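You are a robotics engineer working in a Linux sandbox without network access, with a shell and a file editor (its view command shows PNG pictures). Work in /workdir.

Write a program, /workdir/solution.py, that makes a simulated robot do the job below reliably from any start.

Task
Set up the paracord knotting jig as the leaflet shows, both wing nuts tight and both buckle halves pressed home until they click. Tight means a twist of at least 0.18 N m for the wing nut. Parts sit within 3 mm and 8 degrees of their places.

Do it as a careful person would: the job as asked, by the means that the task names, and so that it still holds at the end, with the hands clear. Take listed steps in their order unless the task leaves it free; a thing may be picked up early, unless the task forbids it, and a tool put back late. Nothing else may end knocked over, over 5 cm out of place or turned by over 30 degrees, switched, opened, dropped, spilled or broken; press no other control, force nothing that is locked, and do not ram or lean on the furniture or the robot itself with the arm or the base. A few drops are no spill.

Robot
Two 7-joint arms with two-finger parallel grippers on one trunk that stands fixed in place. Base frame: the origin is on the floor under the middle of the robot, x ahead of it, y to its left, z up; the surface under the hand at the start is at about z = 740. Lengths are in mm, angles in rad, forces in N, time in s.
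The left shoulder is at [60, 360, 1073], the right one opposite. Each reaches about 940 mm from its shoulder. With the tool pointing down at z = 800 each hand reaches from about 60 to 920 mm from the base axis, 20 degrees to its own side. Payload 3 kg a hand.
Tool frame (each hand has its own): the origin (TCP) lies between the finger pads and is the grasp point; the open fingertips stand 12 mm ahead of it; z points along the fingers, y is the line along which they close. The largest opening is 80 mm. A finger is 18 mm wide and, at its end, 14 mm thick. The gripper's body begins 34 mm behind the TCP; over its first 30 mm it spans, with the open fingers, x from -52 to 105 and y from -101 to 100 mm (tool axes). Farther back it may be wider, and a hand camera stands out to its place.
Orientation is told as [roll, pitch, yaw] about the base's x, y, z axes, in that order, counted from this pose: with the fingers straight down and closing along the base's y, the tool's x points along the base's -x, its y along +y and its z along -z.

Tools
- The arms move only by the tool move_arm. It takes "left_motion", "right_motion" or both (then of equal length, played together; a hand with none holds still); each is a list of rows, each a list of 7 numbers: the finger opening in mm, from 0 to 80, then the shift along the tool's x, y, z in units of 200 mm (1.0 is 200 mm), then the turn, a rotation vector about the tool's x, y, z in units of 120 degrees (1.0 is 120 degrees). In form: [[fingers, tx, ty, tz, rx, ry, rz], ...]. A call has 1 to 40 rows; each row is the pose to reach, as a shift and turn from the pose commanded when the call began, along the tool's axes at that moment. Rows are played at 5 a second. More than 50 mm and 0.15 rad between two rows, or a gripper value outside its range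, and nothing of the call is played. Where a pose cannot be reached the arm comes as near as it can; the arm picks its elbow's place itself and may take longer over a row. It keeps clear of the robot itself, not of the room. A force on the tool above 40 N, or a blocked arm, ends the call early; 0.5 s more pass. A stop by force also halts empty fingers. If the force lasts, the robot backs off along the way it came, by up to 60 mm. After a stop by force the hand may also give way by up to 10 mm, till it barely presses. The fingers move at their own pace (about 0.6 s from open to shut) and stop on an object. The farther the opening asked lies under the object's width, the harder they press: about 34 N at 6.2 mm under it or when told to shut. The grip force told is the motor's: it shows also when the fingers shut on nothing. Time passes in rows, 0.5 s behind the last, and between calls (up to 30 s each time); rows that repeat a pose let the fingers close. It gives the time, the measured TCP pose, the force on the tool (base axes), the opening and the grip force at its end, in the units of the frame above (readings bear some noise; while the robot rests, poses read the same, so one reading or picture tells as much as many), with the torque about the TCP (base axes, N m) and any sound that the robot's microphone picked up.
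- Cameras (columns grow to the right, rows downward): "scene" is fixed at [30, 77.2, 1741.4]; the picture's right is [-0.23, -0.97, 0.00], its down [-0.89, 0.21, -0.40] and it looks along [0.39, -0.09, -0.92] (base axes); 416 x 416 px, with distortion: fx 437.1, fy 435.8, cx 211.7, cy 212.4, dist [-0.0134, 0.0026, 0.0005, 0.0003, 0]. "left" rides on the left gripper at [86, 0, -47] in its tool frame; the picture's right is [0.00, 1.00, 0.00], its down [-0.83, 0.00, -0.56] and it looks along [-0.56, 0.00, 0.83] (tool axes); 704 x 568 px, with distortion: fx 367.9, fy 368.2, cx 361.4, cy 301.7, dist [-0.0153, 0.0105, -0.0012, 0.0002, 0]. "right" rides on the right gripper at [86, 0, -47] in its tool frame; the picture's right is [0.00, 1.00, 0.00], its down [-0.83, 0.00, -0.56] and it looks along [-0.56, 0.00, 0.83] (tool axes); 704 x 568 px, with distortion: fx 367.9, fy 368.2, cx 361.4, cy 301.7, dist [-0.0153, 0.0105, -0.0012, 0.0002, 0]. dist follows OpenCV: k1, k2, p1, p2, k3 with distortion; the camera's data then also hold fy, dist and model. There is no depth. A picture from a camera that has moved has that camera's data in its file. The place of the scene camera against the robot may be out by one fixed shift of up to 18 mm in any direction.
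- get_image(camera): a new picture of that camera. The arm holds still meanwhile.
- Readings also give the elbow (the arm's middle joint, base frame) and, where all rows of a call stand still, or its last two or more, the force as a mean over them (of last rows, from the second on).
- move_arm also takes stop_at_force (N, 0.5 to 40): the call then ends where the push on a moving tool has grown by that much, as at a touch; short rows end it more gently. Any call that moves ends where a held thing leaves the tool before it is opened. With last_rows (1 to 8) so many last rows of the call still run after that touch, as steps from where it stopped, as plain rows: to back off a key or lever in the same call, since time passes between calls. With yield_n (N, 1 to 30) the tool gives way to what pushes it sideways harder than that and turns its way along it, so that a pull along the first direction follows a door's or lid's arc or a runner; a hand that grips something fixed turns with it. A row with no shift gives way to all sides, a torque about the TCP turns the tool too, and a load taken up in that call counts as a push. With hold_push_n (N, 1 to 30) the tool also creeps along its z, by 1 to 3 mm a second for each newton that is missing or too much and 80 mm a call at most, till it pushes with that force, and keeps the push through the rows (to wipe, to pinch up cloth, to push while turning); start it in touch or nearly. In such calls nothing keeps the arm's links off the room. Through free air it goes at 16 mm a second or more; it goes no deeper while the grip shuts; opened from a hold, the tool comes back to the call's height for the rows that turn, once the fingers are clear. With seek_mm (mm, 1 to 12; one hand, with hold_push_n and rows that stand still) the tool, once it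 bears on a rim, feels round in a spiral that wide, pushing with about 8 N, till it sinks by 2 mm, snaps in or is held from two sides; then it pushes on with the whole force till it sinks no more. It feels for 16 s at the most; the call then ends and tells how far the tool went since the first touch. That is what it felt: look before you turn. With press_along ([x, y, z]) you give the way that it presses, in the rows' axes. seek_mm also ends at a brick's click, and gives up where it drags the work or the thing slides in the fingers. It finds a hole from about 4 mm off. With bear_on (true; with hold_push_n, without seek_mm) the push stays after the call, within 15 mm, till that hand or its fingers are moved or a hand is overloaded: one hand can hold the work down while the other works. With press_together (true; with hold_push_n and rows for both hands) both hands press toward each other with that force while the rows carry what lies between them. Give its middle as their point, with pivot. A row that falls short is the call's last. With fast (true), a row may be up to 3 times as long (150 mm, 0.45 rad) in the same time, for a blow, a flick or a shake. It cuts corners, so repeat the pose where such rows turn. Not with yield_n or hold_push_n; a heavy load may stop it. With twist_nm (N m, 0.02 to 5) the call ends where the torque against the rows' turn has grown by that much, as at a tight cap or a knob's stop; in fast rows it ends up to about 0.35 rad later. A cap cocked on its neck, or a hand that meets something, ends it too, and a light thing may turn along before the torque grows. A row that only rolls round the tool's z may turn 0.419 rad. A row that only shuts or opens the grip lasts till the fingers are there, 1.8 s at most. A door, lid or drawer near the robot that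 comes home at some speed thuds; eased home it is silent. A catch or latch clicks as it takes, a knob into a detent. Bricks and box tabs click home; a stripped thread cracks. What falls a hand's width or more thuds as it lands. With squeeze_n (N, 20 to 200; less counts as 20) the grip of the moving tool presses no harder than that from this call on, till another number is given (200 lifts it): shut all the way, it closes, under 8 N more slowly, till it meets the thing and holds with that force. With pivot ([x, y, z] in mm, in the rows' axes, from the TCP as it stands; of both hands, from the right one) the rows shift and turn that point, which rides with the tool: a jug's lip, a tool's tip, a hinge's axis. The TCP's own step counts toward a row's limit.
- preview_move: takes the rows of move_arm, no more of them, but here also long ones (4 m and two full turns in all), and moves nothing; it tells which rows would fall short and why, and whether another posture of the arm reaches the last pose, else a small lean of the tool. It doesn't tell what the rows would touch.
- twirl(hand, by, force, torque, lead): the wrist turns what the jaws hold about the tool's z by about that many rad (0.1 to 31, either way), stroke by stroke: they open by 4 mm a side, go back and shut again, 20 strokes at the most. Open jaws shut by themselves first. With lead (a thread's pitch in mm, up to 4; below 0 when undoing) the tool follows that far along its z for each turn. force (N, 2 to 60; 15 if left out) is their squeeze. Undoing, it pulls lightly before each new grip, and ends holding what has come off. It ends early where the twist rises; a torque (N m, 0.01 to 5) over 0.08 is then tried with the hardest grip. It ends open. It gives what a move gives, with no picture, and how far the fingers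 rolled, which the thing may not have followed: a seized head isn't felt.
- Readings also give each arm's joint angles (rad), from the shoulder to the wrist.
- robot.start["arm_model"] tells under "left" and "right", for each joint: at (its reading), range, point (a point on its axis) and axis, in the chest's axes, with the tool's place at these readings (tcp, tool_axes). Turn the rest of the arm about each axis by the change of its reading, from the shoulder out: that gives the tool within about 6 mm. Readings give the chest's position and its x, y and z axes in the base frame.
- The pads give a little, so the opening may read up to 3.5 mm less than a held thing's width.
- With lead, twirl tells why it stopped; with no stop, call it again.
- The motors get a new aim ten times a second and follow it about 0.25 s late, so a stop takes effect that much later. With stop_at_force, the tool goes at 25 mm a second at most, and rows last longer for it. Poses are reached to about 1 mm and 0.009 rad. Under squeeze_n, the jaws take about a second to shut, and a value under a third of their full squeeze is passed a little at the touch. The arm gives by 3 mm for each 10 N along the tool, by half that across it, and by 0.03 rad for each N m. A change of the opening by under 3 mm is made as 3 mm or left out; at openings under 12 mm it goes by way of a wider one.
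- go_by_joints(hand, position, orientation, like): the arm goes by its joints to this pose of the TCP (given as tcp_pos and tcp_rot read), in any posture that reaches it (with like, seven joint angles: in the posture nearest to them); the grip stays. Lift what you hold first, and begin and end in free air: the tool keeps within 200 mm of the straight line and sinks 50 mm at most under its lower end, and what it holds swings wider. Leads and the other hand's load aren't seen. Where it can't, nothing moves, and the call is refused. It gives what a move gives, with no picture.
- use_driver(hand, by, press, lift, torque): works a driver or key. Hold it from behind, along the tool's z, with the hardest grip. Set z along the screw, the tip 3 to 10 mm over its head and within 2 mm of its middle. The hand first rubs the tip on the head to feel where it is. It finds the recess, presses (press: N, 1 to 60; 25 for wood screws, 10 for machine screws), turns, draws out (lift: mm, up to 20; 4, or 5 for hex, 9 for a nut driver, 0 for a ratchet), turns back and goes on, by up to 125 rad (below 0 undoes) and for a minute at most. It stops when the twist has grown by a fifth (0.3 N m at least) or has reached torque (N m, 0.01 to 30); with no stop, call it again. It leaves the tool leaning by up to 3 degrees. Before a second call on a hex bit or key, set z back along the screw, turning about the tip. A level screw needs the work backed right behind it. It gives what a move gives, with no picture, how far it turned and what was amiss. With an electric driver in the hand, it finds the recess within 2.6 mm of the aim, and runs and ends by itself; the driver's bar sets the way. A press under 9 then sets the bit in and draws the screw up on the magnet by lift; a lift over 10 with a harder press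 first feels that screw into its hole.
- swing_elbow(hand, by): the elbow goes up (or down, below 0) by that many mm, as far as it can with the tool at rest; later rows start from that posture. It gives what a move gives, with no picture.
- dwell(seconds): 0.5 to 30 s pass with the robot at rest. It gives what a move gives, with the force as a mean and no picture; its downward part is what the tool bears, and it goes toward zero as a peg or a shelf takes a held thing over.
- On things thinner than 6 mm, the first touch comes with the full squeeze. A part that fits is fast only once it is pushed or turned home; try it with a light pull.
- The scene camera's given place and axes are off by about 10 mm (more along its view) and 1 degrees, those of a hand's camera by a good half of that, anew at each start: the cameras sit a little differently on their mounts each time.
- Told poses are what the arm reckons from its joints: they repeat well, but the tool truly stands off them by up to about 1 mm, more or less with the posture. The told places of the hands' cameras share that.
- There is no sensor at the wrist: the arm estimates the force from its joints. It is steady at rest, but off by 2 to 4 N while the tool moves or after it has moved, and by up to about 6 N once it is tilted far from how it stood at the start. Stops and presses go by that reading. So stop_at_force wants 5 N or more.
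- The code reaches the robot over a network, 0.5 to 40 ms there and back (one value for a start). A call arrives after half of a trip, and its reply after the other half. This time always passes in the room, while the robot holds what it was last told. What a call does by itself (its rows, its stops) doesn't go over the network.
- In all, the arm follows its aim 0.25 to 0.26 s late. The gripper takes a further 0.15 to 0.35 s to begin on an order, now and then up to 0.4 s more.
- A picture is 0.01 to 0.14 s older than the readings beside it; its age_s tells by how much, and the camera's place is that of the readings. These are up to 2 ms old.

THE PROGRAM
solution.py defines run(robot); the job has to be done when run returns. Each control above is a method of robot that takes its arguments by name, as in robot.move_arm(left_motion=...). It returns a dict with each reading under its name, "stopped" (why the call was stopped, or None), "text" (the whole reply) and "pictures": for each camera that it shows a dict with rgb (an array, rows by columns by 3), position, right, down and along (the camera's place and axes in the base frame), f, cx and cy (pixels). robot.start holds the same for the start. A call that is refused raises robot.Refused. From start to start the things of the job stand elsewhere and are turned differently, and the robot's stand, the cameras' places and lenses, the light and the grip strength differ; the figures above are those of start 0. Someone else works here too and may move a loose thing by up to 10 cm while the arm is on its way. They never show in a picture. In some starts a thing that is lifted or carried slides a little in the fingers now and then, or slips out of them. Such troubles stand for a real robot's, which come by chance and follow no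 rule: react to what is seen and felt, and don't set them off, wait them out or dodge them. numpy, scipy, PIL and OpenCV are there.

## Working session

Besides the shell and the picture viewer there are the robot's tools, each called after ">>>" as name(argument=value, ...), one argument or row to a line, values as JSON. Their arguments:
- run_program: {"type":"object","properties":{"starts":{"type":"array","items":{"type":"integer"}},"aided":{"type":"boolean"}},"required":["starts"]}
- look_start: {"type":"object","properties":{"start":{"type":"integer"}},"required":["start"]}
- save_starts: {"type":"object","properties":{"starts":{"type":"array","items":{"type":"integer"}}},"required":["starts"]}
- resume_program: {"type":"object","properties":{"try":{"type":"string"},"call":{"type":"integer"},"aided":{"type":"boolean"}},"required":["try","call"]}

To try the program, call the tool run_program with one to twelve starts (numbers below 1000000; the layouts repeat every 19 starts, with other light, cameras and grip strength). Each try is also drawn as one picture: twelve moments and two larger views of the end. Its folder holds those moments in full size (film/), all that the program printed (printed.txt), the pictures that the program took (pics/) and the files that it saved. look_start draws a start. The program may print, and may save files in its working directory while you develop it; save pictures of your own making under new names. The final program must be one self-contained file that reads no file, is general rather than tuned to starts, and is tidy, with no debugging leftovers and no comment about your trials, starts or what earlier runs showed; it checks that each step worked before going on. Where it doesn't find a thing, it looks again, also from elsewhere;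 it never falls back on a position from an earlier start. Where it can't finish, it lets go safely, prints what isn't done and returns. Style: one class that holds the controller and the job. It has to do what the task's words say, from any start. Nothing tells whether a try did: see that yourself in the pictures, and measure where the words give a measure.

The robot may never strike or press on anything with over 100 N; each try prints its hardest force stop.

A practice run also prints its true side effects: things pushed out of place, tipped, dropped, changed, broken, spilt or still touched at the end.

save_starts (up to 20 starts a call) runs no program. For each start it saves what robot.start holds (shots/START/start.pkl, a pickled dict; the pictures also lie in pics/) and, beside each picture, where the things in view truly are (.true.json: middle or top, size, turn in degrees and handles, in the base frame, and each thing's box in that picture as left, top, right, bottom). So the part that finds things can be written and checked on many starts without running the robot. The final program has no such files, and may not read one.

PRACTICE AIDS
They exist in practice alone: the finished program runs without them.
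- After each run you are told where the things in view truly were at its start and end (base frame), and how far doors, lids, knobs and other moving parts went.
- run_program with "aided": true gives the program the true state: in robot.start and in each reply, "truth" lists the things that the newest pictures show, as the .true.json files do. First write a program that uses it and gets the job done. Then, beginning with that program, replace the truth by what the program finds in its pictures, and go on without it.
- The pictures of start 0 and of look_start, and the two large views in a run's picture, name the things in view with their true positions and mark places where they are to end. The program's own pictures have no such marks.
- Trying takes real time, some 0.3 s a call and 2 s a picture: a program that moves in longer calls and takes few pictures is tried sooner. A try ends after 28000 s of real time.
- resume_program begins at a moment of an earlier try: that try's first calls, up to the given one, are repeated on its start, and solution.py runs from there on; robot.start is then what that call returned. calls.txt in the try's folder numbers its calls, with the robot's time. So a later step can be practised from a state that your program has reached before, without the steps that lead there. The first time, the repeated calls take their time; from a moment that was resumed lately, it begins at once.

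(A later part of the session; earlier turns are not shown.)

```bash
cd /workdir && cat src/j_job.py | sed -n 1,330p
```

```text
# ---------------------------------------------------------------- the robot and the job

class JigSetter:
    """Sets up the knotting jig. A step that goes wrong raises RuntimeError, and is then tried afresh."""

    def __init__(self, robot):
        self.robot, self.reading = robot, robot.start
        self.hands = [Record(name=name, side=side, home=tool_pose(PARKING * (1, side, 1)), mount=np.eye(4), mat=None, held=None)
                      for name, side in (("left", 1), ("right", -1))]
        for hand in self.hands:
            hand.aim, hand.opening = self.tool(hand), self.read(hand, "gripper_width")
            hand.camera = inverse(hand.aim) @ told_pose(robot.start["pictures"][hand.name])
        self.scene = Record(board=None, leaflet=None, racks=[], mat=None, mat_half=None, last_seen=[])
        self.loose, self.fitted, self.mishaps = [], [], []
        self.clicked, self.failures = False, 0

    # ------------------------------------------------------------ arms

    def read(self, hand, what):
        return self.reading[f"{hand.name}_{what}"]

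    def tool(self, hand):
        turn = Rotation.from_euler("xyz", self.read(hand, "tcp_rot")).as_matrix()
        return pose(self.read(hand, "tcp_pos"), turn @ TOOL_DOWN)

    def other(self, hand):
        return self.hands[hand is self.hands[0]]

    def mishap(self, hand, T, what):
        """Remember that this pose gave trouble, so that later plans shun it. Gives the error to raise."""
        self.mishaps.append((hand.side, T))
        return RuntimeError(what)

    def motion(self, hand, poses):
        """These poses as the rows of a call."""
        rows = [[np.clip(hand.opening, 0, 80), *D[:3, 3] / 200, *turn_of(D) / np.radians(120)] for D in inverse(hand.aim) @ poses]
        return {f"{hand.name}_motion": np.array(rows).tolist()}

    def can_follow(self, hand, poses):
        """Whether the arm gets through these poses from its present posture."""
        some = poses[::-1 - (len(poses) - 1) // 40][::-1]
        return "fall short" not in self.robot.preview_move(**self.motion(hand, some))["text"]

    def play(self, hand, poses, **options):
        """Send the tool through these poses, one a row. Tells whether that was stopped."""
        for first in range(0, len(poses), 40):
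            batch = poses[first:first + 40]
            self.reading = self.robot.move_arm(**self.motion(hand, batch), **options)
            short = "out of reach" in self.reading["text"]
            hand.aim = self.tool(hand) if short or self.reading["stopped"] or "hold_push_n" in options else batch[-1]
            self.clicked |= bool(re.search("heard.*(snap|click)", self.reading["text"]))
            if short:
                raise self.mishap(hand, poses[-1], f"the {hand.name} arm is at the end of its reach")
            if self.reading["stopped"]:
                return True
        return False

    def rows(self, hand, targets, speed):
        stops = [hand.aim, *targets]
        return [T for a, b in zip(stops, targets) for T in between(hand.side, a, b, speed / 5, 0.14)]

    def move(self, hand, *targets, speed=220, rest=0, **options):
        """Move through free air, and check that the tool got there."""
        stopped = self.play(hand, self.rows(hand, targets, speed) + [targets[-1]] * rest, **options)
        if stopped or norm(self.tool(hand)[:3, 3] - targets[-1][:3, 3]) > 15:
            hand.aim = self.tool(hand)
            raise self.mishap(hand, targets[-1], f"the {hand.name} hand did not get there: {self.reading['stopped']}")

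    def settle(self, hand, target, tolerance=0.7):
        """Bring the tool gently and exactly to a pose nearby."""
        for _ in range(3):
            self.move(hand, target, speed=25, rest=2, stop_at_force=12)
            miss = inverse(target) @ self.tool(hand)
            if norm(miss[:3, 3]) < tolerance and norm(turn_of(miss)) < 0.009:
                return
            hand.aim = self.tool(hand)

    def rise(self, hand, height, speed=100):
        self.move(hand, moved(hand.aim, Z * height), speed=speed)

    def grip(self, hand, opening):
        hand.opening = max(opening, 0.0)
        self.play(hand, [hand.aim])
        return self.read(hand, "gripper_width")

    def pinches(self, hand):
        """Whether anything keeps the fingers apart."""
        return hand.held is not None and self.read(hand, "gripper_width") > hand.opening + 1

    def holds(self, hand):
        return hand.held is not None and -4.5 < self.read(hand, "gripper_width") - hand.held.width < 2.5

    def obstacles(self, *without):
        """All that is known to be in the way, as (body, pose). Low parts count as higher, for the finger ends."""
        scene, board = self.scene, self.scene.board
        things = [(RACK, T) for T in scene.racks] + [(STAND, scene.leaflet), (BOARD, board)]
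        things += [(body, flat(scene.leaflet[0, 3], board[1, 3], TABLE)) for body in SURROUNDINGS]
        things += [(part.kind.body, board @ part.pose) for part in other_than(self.fitted, *without)]
        return things + [(part.kind.body, moved(part.pose, Z * 4 * (part.way.size[2] < 25)))
                         for part in other_than(self.loose, *without)]

    def bulk(self, hand):
        """The hand and its load, also as far down as it may have slid, as (body, pose in the tool frame)."""
        if hand.held:
            slid = moved(inverse(hand.held.grip.pose), Z * SLIDE)
            return [(hand_shape(round(hand.held.width)), np.eye(4))] + [(hand.held.kind.body, at) for at in (hand.held.pose, slid)]
        return [(hand_shape(round(hand.opening)), np.eye(4))]

    def way_to(self, hand, goal):
        """The lowest way to the goal on which the hand and its load clear everything."""
        start, idle, side = hand.aim, self.other(hand), hand.side
        obstacles = self.obstacles() + [(body, idle.aim @ at) for body, at in self.bulk(idle)]
        room = lambda T: min(gaps(body, T @ at, obstacles).min() for body, at in self.bulk(hand))
        ends = [(T[:2, 3], room(T) - 1, np.array(leeway(side, T)[:2]) - 1) for T in (start, goal)]
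        wanted = lambda T: min(18, *(gap + 0.1 * norm(T[:2, 3] - place) for place, gap, _ in ends))
        least = lambda T: np.min([(25, 10), *(spare + 0.2 * norm(T[:2, 3] - place) for place, _, spare in ends)], axis=0)
        ways, (front, middle) = [[start, goal]], self.scene.leaflet[:2, 3]
        for aside, back, rise in product((0, 60), (0, 80, 160, -80), (0, 30, 60, 100, 150)):
            first, last = (moved(T, Y * aside * np.sign(T[1, 3] - middle) * (T[0, 3] > front)) for T in (start, goal))
            up, over = (moved(T, Z * (max(start[2, 3], goal[2, 3]) + rise - T[2, 3])) for T in (first, last))
            x = max(up[0, 3], over[0, 3]) - back
            across = [moved(T, X * (x - T[0, 3]) * (back < 0 or x < T[0, 3])) for T in (up, over)]
            ways.append([start, first, up, *across, over, last, goal])
        for way in ways if room(goal) > -1 - SLIDE / 2 * bool(hand.held) else []:
            poses = [into_reach(side, T, least(T)) for a, b in zip(way, way[1:]) if not np.allclose(a, b)
                     for T in between(side, a, b, 33, 0.135)]
            if all(room(T) >= wanted(T) for T in poses):
                return poses or [goal]
        raise self.mishap(hand, goal, f"no clear way for the {hand.name} hand")

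    def travel(self, hand, goal):
        """Move to the goal. An arm that would wind itself up on the way starts afresh from its parking place."""
        poses = self.way_to(hand, goal)
        if not self.can_follow(hand, poses):
            self.draw_back(hand, moved(hand.aim, Z * max(TABLE + 220 - hand.aim[2, 3], 0)))
            if hand.aim[2, 3] > TABLE + 180 - 15 * self.failures:
                self.unwind(hand)
            poses = self.way_to(hand, goal)
            if not self.can_follow(hand, poses):
                raise self.mishap(hand, goal, f"the {hand.name} arm cannot reach far enough")
        self.move(hand, *poses)

    def unwind(self, hand):
        """Go by the joints to the parking place, into an easy posture."""
        self.reading = self.robot.go_by_joints(hand=hand.name, position=hand.home[:3, 3].tolist(),
                                               orientation=[0, 0, 0], like=EASY_POSTURE)
        hand.aim = hand.home

    def park(self, hand):
        if norm(hand.aim[:3, 3] - hand.home[:3, 3]) > 1:
            self.travel(hand, hand.home)
            self.unwind(hand)

    # ------------------------------------------------------------ looking

    def look(self, hand, opening=None):
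        """A picture from the hand's camera, once the arm has come to rest and the fingers are at this opening."""
        hand.opening = opening or hand.opening
        self.play(hand, [hand.aim] * (6 if abs(hand.opening - self.read(hand, "gripper_width")) > 10 else 2))
        picture = self.robot.get_image(camera=hand.name)["pictures"][hand.name]
        tool = pose(self.tool(hand)[:3, 3], told_pose(picture)[:3, :3] @ hand.camera[:3, :3].T)
        view = make_view(picture, tool @ hand.camera, hand.mount)
        view.tool, view.opening = tool, self.read(hand, "gripper_width")
        view.blockers = [(finger_cover(round(view.opening)), tool)]
        mat = mat_colour(view.image)
        view.mat = hand.mat = hand.mat if mat is None else mat
        return view

    def look_at(self, hand, point, distance, yaw=0.0, lean=0.0):
        camera = tool_pose((0, 0, 0), yaw, lean) @ hand.camera
        self.travel(hand, into_reach(hand.side, tool_pose(point - distance * camera[:3, 2] - camera[:3, 3], yaw, lean)))
        return self.look(hand, 80)

    def find_board(self):
        """Look over the bench with both hands till the board and the leaflet behind it are found."""
        scene, grid = self.scene, make_grid((250, -600), (1000, 600), 4)
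        for ahead in (450, 560, 380):
            views = []
            for hand in self.hands:
                self.move(hand, tool_pose((ahead, 25 + hand.side * 190, 1090), lean=-0.3))
                views.append(self.look(hand, 80))
                hand.mount = seat_camera(views[-1])
            score, scene.board = find_slabs(views, BOARD, "light wood", grid, TABLE + BOARD_HEIGHT, 2 * BOARD_HALF)[0]
            scene.leaflet = find_leaflet(views, scene.board)
            self.note("found", score, backing(views, LEAFLET, scene.leaflet), scene.leaflet[:3, 3])
            if score > 0.25 and backing(views, LEAFLET, scene.leaflet) > 0.17:
                return views
        raise RuntimeError("the board and the leaflet were not found")

    def get_bearings(self):
        """Gauge both cameras on the board, and find everything on the bench."""
        scene, views = self.scene, self.find_board()
        for hand, first in zip(self.hands, list(views)):
            self.park(self.other(hand))
            spot = scene.board[:3, 3] + Y * hand.side * 70
            near = [self.look_at(hand, spot, 220, *angles) for angles in ((0, 0), (0.8, 0), (0, -0.55))]
            hand.mount, scene.board = calibrate(near, scene.board)
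            first.camera = first.told @ hand.mount
            views += self.survey_side(hand)
        scene.leaflet = find_leaflet(views, scene.board)
        grid = make_grid(scene.board[:2, 3] - (450, 650), scene.board[:2, 3] + (450, 650), 4)
        scene.mat, scene.mat_half = find_mat(views, grid, TABLE)
        self.take_stock(views)

    def survey_side(self, hand):
        """Pictures from above of the hand's half of the bench: after a failure more, and from other places."""
        views, shift = [], (0, -35, 15, -70)[self.failures % 4]
        for x, y in [(-130, 40), (-130, 300), (60, 330)] + [(20, 60)] * bool(self.failures):
            place = self.scene.board[:2, 3] + (x + shift, hand.side * (y - shift))
            self.travel(hand, into_reach(hand.side, tool_pose((*place, 970), lean=-0.42)))
            views.append(self.look(hand, 80))
        return views

    def take_stock(self, views):
        """Find the racks and the parts that are still loose."""
        scene, middle = self.scene, self.scene.board[:2, 3]
        for view in views:
            view.blockers.append((STAND_COVER, scene.leaflet))
        racks = find_slabs(views, RACK, "dark wood", make_grid(middle - (330, 520), middle + (280, 520), 4),
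                           scene.board[2, 3], 2 * RACK_HALF)
        scene.racks = [T for score, T in racks[:2] if score > 0.42]
        former, self.loose = self.loose, []
        if self.failures:
            self.search_places(views)
        for name in SEARCH_ORDER:
            self.search(views, KINDS[name], middle, (330, 520), False)
        wanted = [step.kind.name for step in self.open_steps()[:1] if self.failures]
        self.loose = [part for part in self.loose if part.kind.name not in wanted or part.score > 0.56 or part.way.seat]
        for name in SEARCH_ORDER:
            self.search(views, KINDS[name], middle, (330, 520), True)
        for part in former:  # one that did not show this time gets a closer look later
            if self.missing(part.kind) and not overlaps(part, self.loose):
                self.loose.append(part)

    def missing(self, kind):
        held = [hand.held for hand in self.hands if hand.held]
        return kind.count - sum(part.kind is kind for part in self.loose + self.fitted + held)

    def lose(self, kind, T):
        """Remember where a part was last, to search there with care."""
        self.scene.last_seen.append((kind, apply(T, kind.standing.core.mean(0))))

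    def search(self, views, kind, middle, half, thorough):
        """Look for the missing parts of one kind within this distance of the middle."""
        scene, count, grid = self.scene, self.missing(kind), make_grid(middle - half, middle + half, 2)
        if not count:
            return
        region = inside(scene.mat, scene.mat_half + 70, grid.places)
        region &= ~inside(scene.leaflet @ pose((90, 0, 0)), (90, 212), grid.places)
        fitted = [changed(part, pose=scene.board @ part.pose) for part in self.fitted]
        covered = [(part.kind.body, part.pose) for part in fitted if alike(kind, part.kind)]
        covered += [(RULER, scene.board)] * (kind.tone in PALE_TONES)
        views = [behind(view, view.blockers + covered) for view in views]
        fits = find_parts(views, kind, count, grid, scene, region, self.loose + fitted, thorough)
        if thorough:
            strays = find_strays(views, kind, grid, scene, region, self.loose + fitted)
            fits += [fit for fit in strays if gaps(kind.body, fit.pose, self.obstacles()).min() < 6]  # none floats
        self.loose += distinct(fits, 0.33 if thorough else 0.36)[:count]

    def search_places(self, views):
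        """Look for a part that has slipped from the fingers into one of its places on the jig."""
        steps = self.open_steps()
        for step in steps:
            kind, way = step.kind, step.kind.rests[0]
            if kind is steps[0].kind and self.missing(kind) and not self.part_at(step):
                T = self.scene.board @ self.goal(step)
                yaws = np.arange(0, np.pi, 0.2) if kind.name == "wing nut" else [0]
                fit = max((lay(views, kind, way, moved(T, Z * (way.seat + rise)), yaws, 3)
                           for rise in np.arange(0, step.entry + 2, 2)), key=lambda fit: fit.score)
                self.note("place", kind.name, fit.score, (fit.pose - T)[:3, 3])
                if fit.score > 0.42 and kind.name == "wing nut":
                    self.fitted.append(Record(kind=kind, pose=inverse(self.scene.board) @ fit.pose, step=step, done=False))
                elif fit.score > 0.42:
                    self.loose.append(fit)

    def confirm(self, view, part):
        """Find the part afresh in a near view. Tells whether it still lies as it was thought to."""
        ground = part.pose @ inverse(part.way.pose)
        yaws = [0, -0.1, 0.1] if part.way.period else [0]
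        ways = [part.way] if part.way.upright else [way for way in part.kind.rests if not way.upright]
        fit = max((lay([view], part.kind, way, ground, yaws, 5) for way in ways), key=lambda fit: fit.score)
        self.note("confirm", fit.score, (fit.pose - part.pose)[:2, 3], fit.way is part.way)
        if fit.score > 0.3:
            same = part.way.rolled or not fit.way.rolled
            part.way = part.way if same else fit.way
            part.pose = fit.pose @ inverse(fit.way.pose) @ part.way.pose
            return same
        self.loose = other_than(self.loose, part)
        self.lose(part.kind, part.pose)
        self.search([view], part.kind, part.pose[:2, 3], (150, 150), True)
        return False

    def gauge_load(self, hand, view):
        """Measure how the part sits in the fingers; it may have slid.

        One view tells depth poorly, so along its line of sight a small shift is not believed."""
        held, tool, body = hand.held, view.tool, hand.held.kind.body
        near = behind(view, [(fingers(view.opening), tool)])
        slack = np.array([1.0, 0.4, 1.0, 0.004, 0.008, 0.004])
        if held.kind.name == "wing nut" and held.way.upright:
            spins = [held.pose @ flat(0, 0, 0, angle) for angle in np.arange(-12, 13) * 0.04]
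            held.pose, slack[5] = max(spins, key=lambda T: support(near, body, tool @ T)[0]), 0.03
        slides = [moved(tool @ held.pose, -Z * drop) for drop in np.arange(2, SLIDE + 6, 0.7)]
        turned = [tool @ pose(Z * drop, Y * angle) @ held.pose for angle in np.arange(-10, 11) * 0.04 for drop in (0, 12)]
        guesses = [(0.0, tool @ held.pose, slack, (5, 4, 3, 2, 1.5))]  # each with its handicap
        guesses += [(0.04, T, slack, (3, 2, 1.5)) for T in sorted(slides, key=lambda T: -support(near, body, T)[0])[:3]]
        guesses += [(0.14, T, slack * [1, 1, 1, 1, 3, 1], (4, 3, 2, 1.5))
                    for _, T in sweep(near, body, turned, 12, tool[:3, [0, 2]].T, 1.5)[:6]]
        fits = [refine([near], body, T, tool, *freedom) for _, T, *freedom in guesses]
        scores = [support(near, body, T)[0] - guess[0] for T, guess in zip(fits, guesses)]
        fit = fits[np.argmax(scores)]
        shift = (fit @ inverse(held.pose) - tool)[:3, 3]
        sight = unit(apply(fit, held.way.core.mean(0)) - view.camera[:3, 3])
        across = shift - (shift @ sight) * sight
        depth = (shift @ sight) - (norm(across) > 0.9) * sight[2] * across[2] / (1 - sight[2] ** 2)
        self.note("load", max(scores), inverse(tool) @ fit @ inverse(held.pose), depth)
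        if max(scores) > 0.25:
            held.pose = inverse(tool) @ moved(fit, -sight * depth * (abs(depth) < 6))
        view.blockers.append((body, tool @ held.pose))

    def gauge_board(self, view):
        """Measure where the board is now; it is light, and slides."""
        known, fits = self.scene.board, []
        for span, steps, handicap, enough in ((3, 0, 0.0, 1.0), (22, 2, 0.03, 0.6), (45, 12, 0.05, 0.0)):
            turned = [known @ flat(0, 0, 0, 0.012 * step) for step in range(-steps, steps + 1)]
            for _, T in sweep(view, BOARD, turned, span, blur=1.5)[:3]:
                seen = behind(view, view.blockers + [(part.kind.body, T @ part.pose) for part in self.fitted])
                fit = refine([seen], BOARD, T, T, [3, 3, 0, 0, 0, 0.01])
                fits.append((support(seen, BOARD, fit)[0] - handicap, fit))
            score, fit = max(fits, key=lambda option: option[0])
```

```bash
cd /workdir && sed -n 330,620p src/j_job.py
```

```text
            score, fit = max(fits, key=lambda option: option[0])
            if score > enough:
                break
        self.note("board", score, inverse(known) @ fit)
        if score < 0.3:
            raise RuntimeError("the board is not where it was")
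        self.scene.board = fit

    def gauge_base(self, view, step):
        """The pose of what the step's part goes on, as this view shows it."""
        self.gauge_board(view)
        base, board = self.base(step), self.scene.board
        view.blockers += [(part.kind.body, board @ part.pose) for part in other_than(self.fitted, base)]
        view.blockers += [(BOARD, board)] * (base is not None)
        body = base.kind.body if base else only(BOARD, norm(BOARD.points - step.place[:3, 3]) < 85)
        T = board @ base.pose if base else board
        fit = refine([view], body, T, T @ pose(step.place[:3, 3]), [1.0, 1.0, 0.3, 0, 0, 0.01 if base else 0.002])
        score = support(view, body, fit)[0]
        self.note("base", score, inverse(T @ step.place) @ fit @ step.place, view)
        return fit if score > 0.25 else T

    def shows(self, view, part):
        """How well the view bears out that a fitted part is in its place; empty where too little of it is in sight."""
        board, kind = self.scene.board, part.kind
        others = [(other.kind.body, board @ other.pose) for other in other_than(self.fitted, part)]
        view = behind(view, view.blockers[:1] + others + [(BOARD, board)])
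        fit = refine([view], kind.body, board @ part.pose, board @ part.pose, [1, 1, 0.5, 0.01, 0.01, 0.05 * (kind.period > 0)])
        score, share = support(view, kind.body, fit)
        self.note("shows", kind.name, score, share, inverse(board @ part.pose) @ fit, view)
        return [score] * int(share > 0.25)

    def part_at(self, step):
        return next((part for part in self.fitted if part.step is step), None)

    def base(self, step):
        return next((part for part in self.fitted if part.kind.name == step.base), None)

    def goal(self, step):
        """The part's place in the board's frame."""
        return self.base(step).pose @ step.place if self.base(step) else step.place

    # ------------------------------------------------------------ planning

    def hold(self, hand, grip, poses, obstacles, rooms=FINGER_ROOMS, limit=np.inf):
        """The easiest way to come down on a part with this grip, at one of these poses of the part.

        Its cost is infinite where none is in reach and leaves room for the hand."""
        best, options, least = Record(cost=limit, hand=hand, grip=grip), [], 1.6 / max(self.failures, 1)
        for T in poses:
            tool = T @ grip.pose
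            cost = max(strain(hand.side, tool), strain(hand.side, above(tool, HOVER))) + 3 * abs(grip.lean)
            for side, U in self.mishaps:
                likeness_ = np.exp(-norm((U - tool)[:2, 3]) / 40 - norm(turn_of(inverse(U) @ tool)) / 0.3)
                cost += 8 * likeness_ * (side == hand.side)
            options.append((cost, T, tool))
        for cost, T, tool in sorted(options, key=lambda option: option[0]):
            for opening in np.minimum(grip.width + np.array(rooms), 80):
                hand_body = hand_shape(round(opening))
                room = gaps(hand_body, tool, obstacles) if cost < best.cost else np.zeros(1)
                total = cost + 4 * np.exp(-room / 4).sum()
                if room.min() > least and total < best.cost and gaps(hand_body, above(tool, HOVER), obstacles).min() > 3 * least:
                    best.cost, best.pose, best.opening = total, T, opening
        best.cost = best.cost if best.cost < limit else np.inf
        return best

    def screwing(self, hand, grip, T, obstacles):
        """The hand on a nut at this pose, turned to where a half turn of it can begin."""
        middle = attitude(hand.side, T @ grip.pose)[1]
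        stroke = [self.hold(hand, grip, [T @ flat(0, 0, 0, angle - middle)], obstacles, [WING_ROOM])
                  for angle in np.linspace(np.pi / 2, -np.pi / 2, 9)]
        return changed(stroke[0], cost=max(option.cost for option in stroke))

    def fittings(self, step, part=None):
        """The ways to hold the step's part at its place, cheapest first."""
        kind, T = step.kind, self.scene.board @ self.goal(step)
        grips, obstacles = fitting_grips(kind, UPRIGHT_GRIPS[kind.name][1]), nearby(self.obstacles(part), T)
        if kind.name == "wing nut":
            options = [self.screwing(hand, grips[0], T, obstacles) for hand in self.hands]
        else:
            options = [self.hold(hand, grip, T @ turns(kind.period), obstacles, [9.0])
                       for hand in self.hands for grip in grips]
        options = [option for option in options if option.cost < np.inf]
        for option in options:
            option.turn = inverse(T) @ option.pose
            option.cost += 3 * abs(option.grip.lean) + 1.5 * (option.grip.place != grips[0].place)
        return sorted(options, key=lambda option: option.cost)

    def cheapest(self, part, options, obstacles):
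        """The best of these ways (cost so far, hand, grip, details) to take the part."""
        best, poses = Record(cost=np.inf), part.pose @ turns(part.way.period)
        obstacles = nearby(obstacles, part.pose) + [(part.kind.body, part.pose)]
        for cost, hand, grip, details in options:
            if cost < best.cost:
                plan = self.hold(hand, grip, poses @ grip.slant, obstacles, limit=best.cost - cost)
                if plan.cost < np.inf:
                    best = changed(plan, cost=cost + plan.cost, part=part, turn=inverse(part.pose) @ plan.pose,
                                   fitting=details.get("fitting"), tilt=details.get("tilt", 0.0))
        return best

    def plan_pick(self, part, fittings, obstacles):
        """The cheapest way to take the part so that it can be fitted: as it stands, handed over, or stood up first."""
        kind, way = part.kind, part.way
        if way.upright:
            options = [(f.cost, f.hand, upright_grip(kind, f.grip.place, f.grip.lean, f.grip.flip, way.seat), {"fitting": f})
                       for f in fittings]
        elif kind.name == "wing nut":
            options = [(grip.cost + 14 * tilt ** 2, hand, grip, {"tilt": tilt})
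                       for hand in self.hands for grip, tilt in tipping_grips(way)]
        else:
            clear = CROSSWISE_GRIPS[kind.name][0][1] + 27 * ("buckle" not in kind.name)
            options = [(f.cost + 0.5 * rank, self.other(f.hand), grip, {"fitting": f})
                       for f in fittings if f.grip.place[1] > clear and abs(f.grip.lean) < 0.2
                       for rank, grip in enumerate(giving_grips(kind))]
        return self.cheapest(part, options, obstacles)

    def plan_carry(self, part, obstacles):
        """The cheapest way to take the part just to put it down elsewhere."""
        best = lambda grips: self.cheapest(part, [(grip.cost, hand, grip, {}) for grip in grips for hand in self.hands], obstacles)
        plan = best(carrying_grips(part.kind, part.way))
        return plan if plan.cost < 16 else min(plan, best(rough_grips(part)), key=lambda option: option.cost)

    def free_places(self, kind, way, obstacles):
        """Poses for a part on open ground of the mat or between the end blocks, the roomiest and nearest first."""
        scene = self.scene
        grid = make_grid(scene.board[:2, 3] - 450, scene.board[:2, 3] + 450, 5)
        shelf = inside(scene.board @ pose((-51, -12, 0)), (50, 37), grid.places) & (way.size[2] < 60)
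        free = inside(scene.mat, scene.mat_half - 10, grid.places)
        free &= ~inside(scene.leaflet @ pose((200, 0, 0)), (210, 220), grid.places)
        for body, T in obstacles:
            if not any(body is other for other in SURROUNDINGS):
                free &= ~covers(body, T, grid.places, 0) | shelf & (body is BOARD)
        room = cv2.distanceTransform(free.astype(np.uint8), cv2.DIST_L2, 3) * grid.step
        places, options = grid.places[::4, ::4][free[::4, ::4]], []
        heights = scene.board[2, 3] - BOARD_HEIGHT * ~shelf[::4, ::4][free[::4, ::4]]
        for yaw in np.arange(12 if way.period else 1) * np.pi / 6:
            footprint = apply(flat(0, 0, 0, yaw) @ way.pose, kind.body.sparse[::3])[:, :2]
            clear = sample(room, (places[:, None] + footprint - grid.places[0, 0]) / grid.step)[..., 0].min(1)
            options += [(norm(place - (430, 0)) / 200 + 3 * np.exp(-gap / 25), flat(*place, z, yaw) @ way.pose)
                        for place, z, gap in zip(places, heights, clear) if gap > 12]
        return [T for _, T in sorted(options, key=lambda option: option[0])]

    def next_cost(self, part, fittings, obstacles):
        """What it will cost to take the part again. A lying nut may have rolled onto a wing by then."""
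        cost, way = self.plan_pick(part, fittings, obstacles).cost, part.kind.rests[-1]
        if way.rolled and not part.way.upright and cost < np.inf:
            rolled = changed(part, way=way, pose=part.pose @ inverse(part.way.pose) @ way.pose)
            cost += 0.3 * (min(self.plan_pick(rolled, fittings, obstacles).cost, 30) - cost)
        return cost

    def plan_put(self, plan, fittings, obstacles):
        """Where to set the part down so that it can be taken again for fitting."""
        kind, way, best = plan.part.kind, plan.part.way, Record(cost=np.inf)
        way = kind.standing if plan.tilt or way.upright else kind.lying if way.rolled else way
        spins, room = turns(2 * np.pi if way.period else 0), plan.opening - plan.grip.width
        places = self.free_places(kind, way, obstacles)[:3000]
        for let_go in let_go_poses(plan, way):
            for count, T in enumerate(places):
                put = self.hold(plan.hand, plan.grip, T @ spins @ let_go, nearby(obstacles, T), [room], best.cost - 2)
                if put.cost < np.inf:
                    put.part = Record(kind=kind, way=way, pose=T)
                    put.cost += self.next_cost(put.part, fittings, obstacles) if fittings else 0
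                    best = min(best, put, key=lambda option: option.cost)
                if best.cost < 8 + count / 40:
                    break
            if best.cost < np.inf:
                return best
        raise RuntimeError(f"there is no place to put the {kind.name} down")

    def plan_removal(self, part):
        """Carry a part that is in the way to open ground."""
        plan = self.plan_carry(part, self.obstacles(part))
        if plan.cost == np.inf:
            raise RuntimeError(f"the {part.kind.name} is in the way and cannot be reached")
        return changed(plan, put=self.plan_put(plan, [], self.obstacles()))

    def plan_clearing(self, parts):
        """Carry off a loose part that keeps the hand from one of these."""
        for part, other in product(parts, other_than(self.loose, *parts)):
            near = norm((other.pose - part.pose)[:2, 3]) < 170 and not other.way.seat
            if near and self.plan_carry(part, self.obstacles(part, other)).cost < np.inf:
                with suppress(RuntimeError):
                    return self.plan_removal(other)
        raise RuntimeError(f"the {parts[0].kind.name} cannot be reached")

    def plan_fetch(self, step):
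        """What to pick up next for this step, and where to put it down if it cannot be fitted from that grip."""
        parts = [part for part in self.loose if part.kind is step.kind]
        if not parts:
            raise RuntimeError(f"the {step.kind.name} was not found")
        on_board = [part for part in parts if covers(BOARD, self.scene.board, apply(part.pose, part.way.core), 0).any()]
        fittings, parts = self.fittings(step, *on_board[:1]), on_board[:1] or parts
        for part in [] if fittings else self.loose:  # a loose part may keep the hand from the place
            if not fittings and self.fittings(step, part):
                if part.kind is not step.kind:
                    return self.plan_removal(part)
                fittings, parts = self.fittings(step, part), [part]
        if not fittings:
            raise RuntimeError(f"the place of the {step.kind.name} cannot be reached")
        plan = min((self.plan_pick(part, fittings, self.obstacles(part)) for part in parts), key=lambda p: p.cost)
        detour = fittings[0].cost + (12 if step.kind.name == "wing nut" else 6)
        if plan.cost > detour + 2:
            carry = min((self.plan_carry(part, self.obstacles(part)) for part in parts), key=lambda p: p.cost)
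            plan = carry if carry.cost + detour < plan.cost else plan
        if plan.cost == np.inf:
            return self.plan_clearing(parts)
        if plan.fitting is None:
            plan.put = self.plan_put(plan, fittings, self.obstacles(plan.part))
        return plan

    # ------------------------------------------------------------ handling

    def pick(self, plan):
        """Take the part, after a last look at it. Tells False if it is not where it was."""
        hand, part, grip = plan.hand, plan.part, plan.grip
        self.park(self.other(hand))
        hand.opening = min(hand.opening, plan.opening)
        self.travel(hand, above(part.pose @ plan.turn @ grip.pose, HOVER))
        if not self.confirm(self.look(hand, plan.opening), part):
            return False
        target = part.pose @ plan.turn @ grip.pose
        self.settle(hand, above(target, 30))
        if self.play(hand, self.rows(hand, [target], 25), stop_at_force=9):
            self.note("touch", self.tool(hand)[2, 3] - target[2, 3])
            if self.tool(hand)[2, 3] > target[2, 3] + 3:
                raise self.mishap(hand, target, f"the fingers met something on the way to the {part.kind.name}")
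            self.rise(hand, 0.3)
        self.loose = other_than(self.loose, part)
        self.take(hand, part, part.pose @ plan.turn, grip)
        self.move(hand, above(target, 22), speed=40)
        self.move(hand, above(target, HOVER - 10), speed=100)
        if not self.holds(hand) and self.pinches(hand):
            self.lower(hand, target)
        self.check_load(hand)
        return True

    def take(self, hand, part, T, grip):
        """Shut the fingers on the part at this pose."""
        slip = (inverse(self.tool(hand)) @ T @ grip.pose)[:3, 3] * (1, 0, 1)
        for spare in (6, 2.7, -0.6) * part.way.rolled:  # a quick grip would flip it over
            self.grip(hand, grip.width + spare)
        width = np.clip(self.grip(hand, grip.narrowest - 9), grip.narrowest, grip.width + 1.5)
        hand.held = Record(kind=part.kind, way=part.way, pose=moved(inverse(grip.pose), slip), width=width, grip=grip)
        if not self.holds(hand):
            self.note("width", self.read(hand, "gripper_width"), hand.held.width, self.tool(hand)[:3, 3])
            raise self.mishap(hand, hand.aim, f"the {hand.name} hand missed the {part.kind.name}")

    def put_down(self, put):
        hand = put.hand
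        target = put.pose @ inverse(hand.held.pose)
        self.travel(hand, moved(target, Z * 45))
        self.check_load(hand)
        self.settle(hand, moved(target, Z * (SLIDE + 5)))
        ends = apply(put.part.way.pose @ inverse(put.part.pose) @ target, box(both(9), both(put.opening / 2 + 14), [12.4]))
        self.lower(hand, moved(target, Z * max(0.5, 1 - ends[:, 2].min())))
        self.release(hand, put.opening)
        self.loose.append(put.part)
        self.rise(hand, 60)

    def hand_over(self, taker, grip):
        """Pass a part that was taken lying to the other hand, which takes it by its head."""
        giver = self.other(taker)
        part = giver.held
        self.travel(giver, tool_pose((max(self.scene.board[0, 3] - 130, 410), 0, 940), taker.side * np.pi / 2, 0.87))
        self.check_load(giver)
        self.gauge_load(giver, self.look(giver))
        T = min((self.tool(giver) @ part.pose @ turn for turn in turns(np.pi)),
                key=lambda T: strain(taker.side, T @ grip.pose))
        taker.opening = grip.width + 12
        self.travel(taker, T @ grip.pose @ pose(-Z * 70))
        self.settle(taker, T @ grip.pose @ pose(-Z * 25))
        self.move(taker, T @ grip.pose, speed=25, stop_at_force=9)
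        self.take(taker, Record(kind=part.kind, way=part.kind.standing), T, grip)
        self.release(giver, part.width + 14)
        self.move(giver, giver.aim @ pose(-Z * 80), speed=100)
        self.park(giver)
        self.check_load(taker)

    def check_load(self, hand):
        if not self.holds(hand):
            self.note("width", self.read(hand, "gripper_width"), hand.held.width, self.tool(hand)[:3, 3])
            raise RuntimeError(f"the {hand.held.kind.name} does not sit in the {hand.name} hand")

    def release(self, hand, opening):
        self.grip(hand, opening)
        hand.held = None

    def lower(self, hand, target, speed=15):
        """Let the tool down to the target, or until it meets something."""
        return self.play(hand, self.rows(hand, [target], speed), stop_at_force=7)

    def press(self, hand, force, rows, **options):
```

```bash
cd /workdir && sed -n 620,880p src/j_job.py
```

```text
    def press(self, hand, force, rows, **options):
        """Press straight down with this force."""
        down = hand.aim[:3, :3].T @ -Z
        self.play(hand, [hand.aim] * rows, hold_push_n=force, press_along=down.tolist(), **options)

    def line_up(self, hand, step, turn):
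        """Bring the held part right over its place. Gives the tool's pose for the part in place."""
        target = self.scene.board @ self.goal(step) @ turn @ inverse(hand.held.pose)
        self.travel(hand, moved(target, Z * (step.entry + SLIDE + 5)))
        self.check_load(hand)
        view = self.look(hand)
        self.gauge_load(hand, view)
        target = self.gauge_base(view, step) @ step.place @ turn @ inverse(hand.held.pose)
        if gaps(hand_shape(round(hand.held.width)), target, self.obstacles()).min() < -1 or strain(hand.side, target) == np.inf:
            raise RuntimeError(f"the {step.kind.name} sits too badly in the fingers")
        return target

    def enter(self, hand, step, target):
        """Let the part gently into the mouth of its place, and on down. One that would tip on a rim is tried further aside."""
        for aside in PROBES[:None if step.kind.name in TIPPY else 1]:
            aim = moved(target, self.scene.board[:3, :2] @ aside)
            self.settle(hand, moved(aim, Z * (step.entry + 3)), 0.5)
            stopped = self.lower(hand, moved(aim, Z * max(step.entry - 5, -3)), 7)
            self.note("mouth", stopped, self.tool(hand)[2, 3] - target[2, 3])
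            if not stopped:
                return self.lower(hand, moved(aim, -Z * 3))

    def insert(self, hand, step, turn):
        """Put the held part in its place."""
        for _ in range(3):
            target = self.line_up(hand, step, turn)
            self.enter(hand, step, target)
            short = self.tool(hand)[2, 3] - target[2, 3]
            self.note("lower", short, (inverse(target) @ self.tool(hand))[:3, 3])
            for rows, options in ((9, {}), (3, {"seek_mm": 2.5}), (3, {"seek_mm": 3.5})):
                if short > step.rest:
                    self.press(hand, 9, rows, **options)
                    short = self.tool(hand)[2, 3] - target[2, 3]
                    self.note("feel", short, (inverse(target) @ self.tool(hand))[:3, 3])
            self.check_load(hand)
            if short <= step.rest:
                return target
            self.rise(hand, max(step.entry + 15 - short, 5), speed=40)
        raise RuntimeError(f"the {step.kind.name} does not go into its place")

    def twist(self, hand, start, angle, **options):
        """Turn the nut on to this angle from the start of the stroke. Tells whether it got tight."""
        end = start @ pose(Z * angle / (2 * np.pi) * PITCH, Z * angle)
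        while self.play(hand, self.rows(hand, [end], 50), twist_nm=TIGHT, **options):
            firm = self.play(hand, [hand.aim @ pose(turn=Z * 0.03 * i) for i in range(1, 16)], twist_nm=TIGHT)
            self.note("twist", firm, attitude(hand.side, self.tool(hand))[1])
            if firm or attitude(hand.side, hand.aim)[1] < attitude(hand.side, end)[1]:
                return firm
        return False

    def take_nut(self, hand, start):
        """Shut the fingers on the hub of a nut on its stud; they turn its wings into line. Tells whether they hold it."""
        width = UPRIGHT_GRIPS["wing nut"][0]
        for angle in (0, np.pi / 2):
            self.move(hand, start @ pose(turn=Z * angle), rest=1)
            self.settle(hand, hand.aim)
            if abs(self.grip(hand, width - 9) - width) < 3.5:
                return True
            self.grip(hand, width + WING_ROOM)
        return False

    def screw_down(self, nut, fitting):
        """Run the nut down its stud by half turns till it is tight."""
        hand, step = fitting.hand, nut.step
        for stroke in range(24):
            if stroke % 4 == 0:
                start = self.gauge_base(self.look(hand, fitting.opening), step) @ step.place @ fitting.turn @ fitting.grip.pose
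            if not self.take_nut(hand, start):
                break
            tight = self.twist(hand, start, np.pi, **{"hold_push_n": 4} if stroke == 12 or self.failures and not stroke else {})
            self.grip(hand, fitting.opening)
            if tight:
                nut.pose = step.place @ flat(0, 0, 0, yaw_of(inverse(self.scene.board) @ hand.aim @ inverse(fitting.grip.pose)))
                self.note("strokes", stroke)
                return
        self.fitted = other_than(self.fitted, nut)
        raise RuntimeError("the wing nut does not get tight")

    def click_home(self, hand, target):
        """Press a buckle half onto its mate till it clicks, and take the load off again."""
        for force in (18, 30):
            if not self.clicked:
                self.press(hand, force, 6)
                self.note("press", force, self.clicked, self.tool(hand)[2, 3] - target[2, 3], self.read(hand, "contact_force"))
        self.press(hand, 2, 6)
        self.note("unload", self.tool(hand)[2, 3] - target[2, 3], self.read(hand, "contact_force"))
        if not self.clicked:
            raise RuntimeError(f"the {hand.held.kind.name} does not click")

    # ------------------------------------------------------------ the job

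    def fetch(self, step):
        """Get a part for this step into a hand, upright. Gives the way to fit it."""
        for _ in range(8):
            plan = self.plan_fetch(step)
            self.note("plan", plan)
            if not self.pick(plan):
                continue
            if plan.fitting is None:
                self.put_down(plan.put)
                continue
            if not plan.part.way.upright:
                self.hand_over(plan.fitting.hand, plan.fitting.grip)
            return plan.fitting
        raise RuntimeError(f"no {step.kind.name} could be taken")

    def put_in(self, step):
        """Fetch a part and put it in its place; a nut gets its first half turn. Gives the way it was held."""
        fitting = self.fetch(step)
        hand, self.clicked = fitting.hand, False
        target = self.insert(hand, step, fitting.turn)
        if "buckle" in step.kind.name:
            self.click_home(hand, target)
        hand.held = None
        self.fitted.append(Record(kind=step.kind, pose=self.goal(step) @ fitting.turn, step=step, done=False))
        if step.kind.name == "wing nut":
            self.twist(hand, hand.aim, np.pi, hold_push_n=4)
        self.grip(hand, fitting.opening)
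        return fitting

    def go_back_to(self, part):
        """Bring an open hand to a part that is in its place. Gives the way to hold it."""
        fitting = self.fittings(part.step, part)[0]
        self.park(self.other(fitting.hand))
        fitting.hand.opening = fitting.opening
        self.travel(fitting.hand, moved(fitting.pose @ fitting.grip.pose, Z * 45))
        self.gauge_board(self.look(fitting.hand))
        self.settle(fitting.hand, self.scene.board @ self.goal(part.step) @ fitting.turn @ fitting.grip.pose)
        return fitting

    def do_step(self, step):
        """Do one step of the leaflet, or what is left of it, and look whether the part sits in its place."""
        fitting = self.go_back_to(self.part_at(step)) if self.part_at(step) else self.put_in(step)
        hand, part = fitting.hand, self.part_at(step)
        if step.kind.name == "wing nut":
            self.screw_down(part, fitting)
        part.done = True
        self.rise(hand, 55)
        self.check_places([self.look(hand)], [part])

    def doubtful(self, views, parts, least):
        """The fitted parts that these views should show in their places, but do not."""
        scores = [[] for _ in parts]
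        for view in views:
            self.gauge_board(view)
            for part, found in zip(parts, scores):
                found += self.shows(view, part)
        return [part for part, found in zip(parts, scores) if max(found, default=1) < least]

    def check_places(self, views, parts):
        """Strike off a part that shows in its place neither in these views nor in two closer ones."""
        for part in self.doubtful(views, [part for part in parts if part.kind.name not in FELT_HOME], 0.4):
            place = apply(self.scene.board @ part.pose, part.kind.standing.core.mean(0))
            hand = self.hands[int(place[1] < 0)]
            self.park(self.other(hand))
            if self.doubtful([self.look_at(hand, place, 200, 0, lean) for lean in (0, -0.4)], [part], 0.3):
                self.fitted = other_than(self.fitted, part)
                self.lose(part.kind, self.scene.board @ part.pose)
                raise RuntimeError(f"the {part.kind.name} is not in its place")

    def inspect(self):
        """Look at the whole jig from both ends."""
        views = []
        for hand in self.hands:
            self.park(self.other(hand))
            views += [self.look_at(hand, self.scene.board[:3, 3] + (0, hand.side * aside, 30), 230, 0, lean)
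                      for aside, lean in ((150, 0), (60, -0.4))]
        self.check_places(views, self.fitted)

    def draw_back(self, hand, target):
        """Move gently toward the target, as far as that goes."""
        with suppress(RuntimeError):
            self.play(hand, self.rows(hand, [target], 40), stop_at_force=12)

    def free_hands(self):
        """Draw both hands back from what they touch, and set down what they hold."""
        for hand in sorted(self.hands, key=self.holds):
            hand.aim, width = self.tool(hand), self.read(hand, "gripper_width")
            if hand.held:
                self.lose(hand.held.kind, hand.aim @ hand.held.pose)
            if self.holds(hand) or self.pinches(hand) and hand.aim[2, 3] > TABLE + 60 and not self.other(hand).held:
                hand.held.width = width
                self.draw_back(hand, moved(hand.aim, Z * 50))
            else:
                self.release(hand, max(width + 4, hand.held.width + 6) if hand.held else hand.opening)
                if hand.aim[2, 3] < TABLE + 250:
                    self.draw_back(hand, hand.aim @ pose(-Z * 50))
        for hand in sorted(self.hands, key=self.holds):
            if self.holds(hand):
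                part, grip = changed(hand.held, pose=hand.aim @ hand.held.pose), hand.held.grip
                plan = Record(hand=hand, part=part, grip=grip, opening=grip.width + 10, tilt=0.0)
                self.put_down(self.plan_put(plan, [], self.obstacles()))
            hand.held = None
            self.park(hand)

    def recover(self):
        """Empty the hands and look for all the loose parts again, each time from other places."""
        self.free_hands()
        views = []
        for hand in self.hands:
            self.park(self.other(hand))
            views += self.survey_side(hand)
            self.gauge_board(views[-1])
        self.take_stock(views)

    def withdraw(self):
        """Leave the hands empty and clear. Where that fails, a load is set down right under the hand."""
        try:
            self.free_hands()
        except (RuntimeError, self.robot.Refused):
            for hand in self.hands:
                with suppress(RuntimeError, self.robot.Refused):
                    if self.pinches(hand):
                        self.lower(hand, moved(hand.aim, Z * (TABLE + 13 - hand.aim[2, 3])))
                        self.release(hand, hand.held.width + 10)
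                    self.rise(hand, max(900 - hand.aim[2, 3], 0), speed=40)

    def open_steps(self):
        return [step for step in STEPS if not (self.part_at(step) and self.part_at(step).done)]

    def run(self):
        inspected = False
        for _ in range(5 * len(STEPS)):
            try:
                if self.scene.mat is None:
                    self.get_bearings()
                elif self.failures:
                    self.recover()
                if self.open_steps():
                    self.do_step(self.open_steps()[0])
                else:
                    self.inspect()
                    inspected = True
                self.failures = 0
            except (RuntimeError, self.robot.Refused) as trouble:
                print(f"Trouble: {trouble}")
                self.failures += 1
            if inspected or self.failures == 8:
                break
        if self.scene.leaflet is not None:
            self.withdraw()
        for name in dict.fromkeys(step.kind.name for step in self.open_steps()):
            print(f"Not done: {name}")
        print("The jig is set up." if inspected else "The job is not finished.")


def run(robot):
    JigSetter(robot).run()
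```

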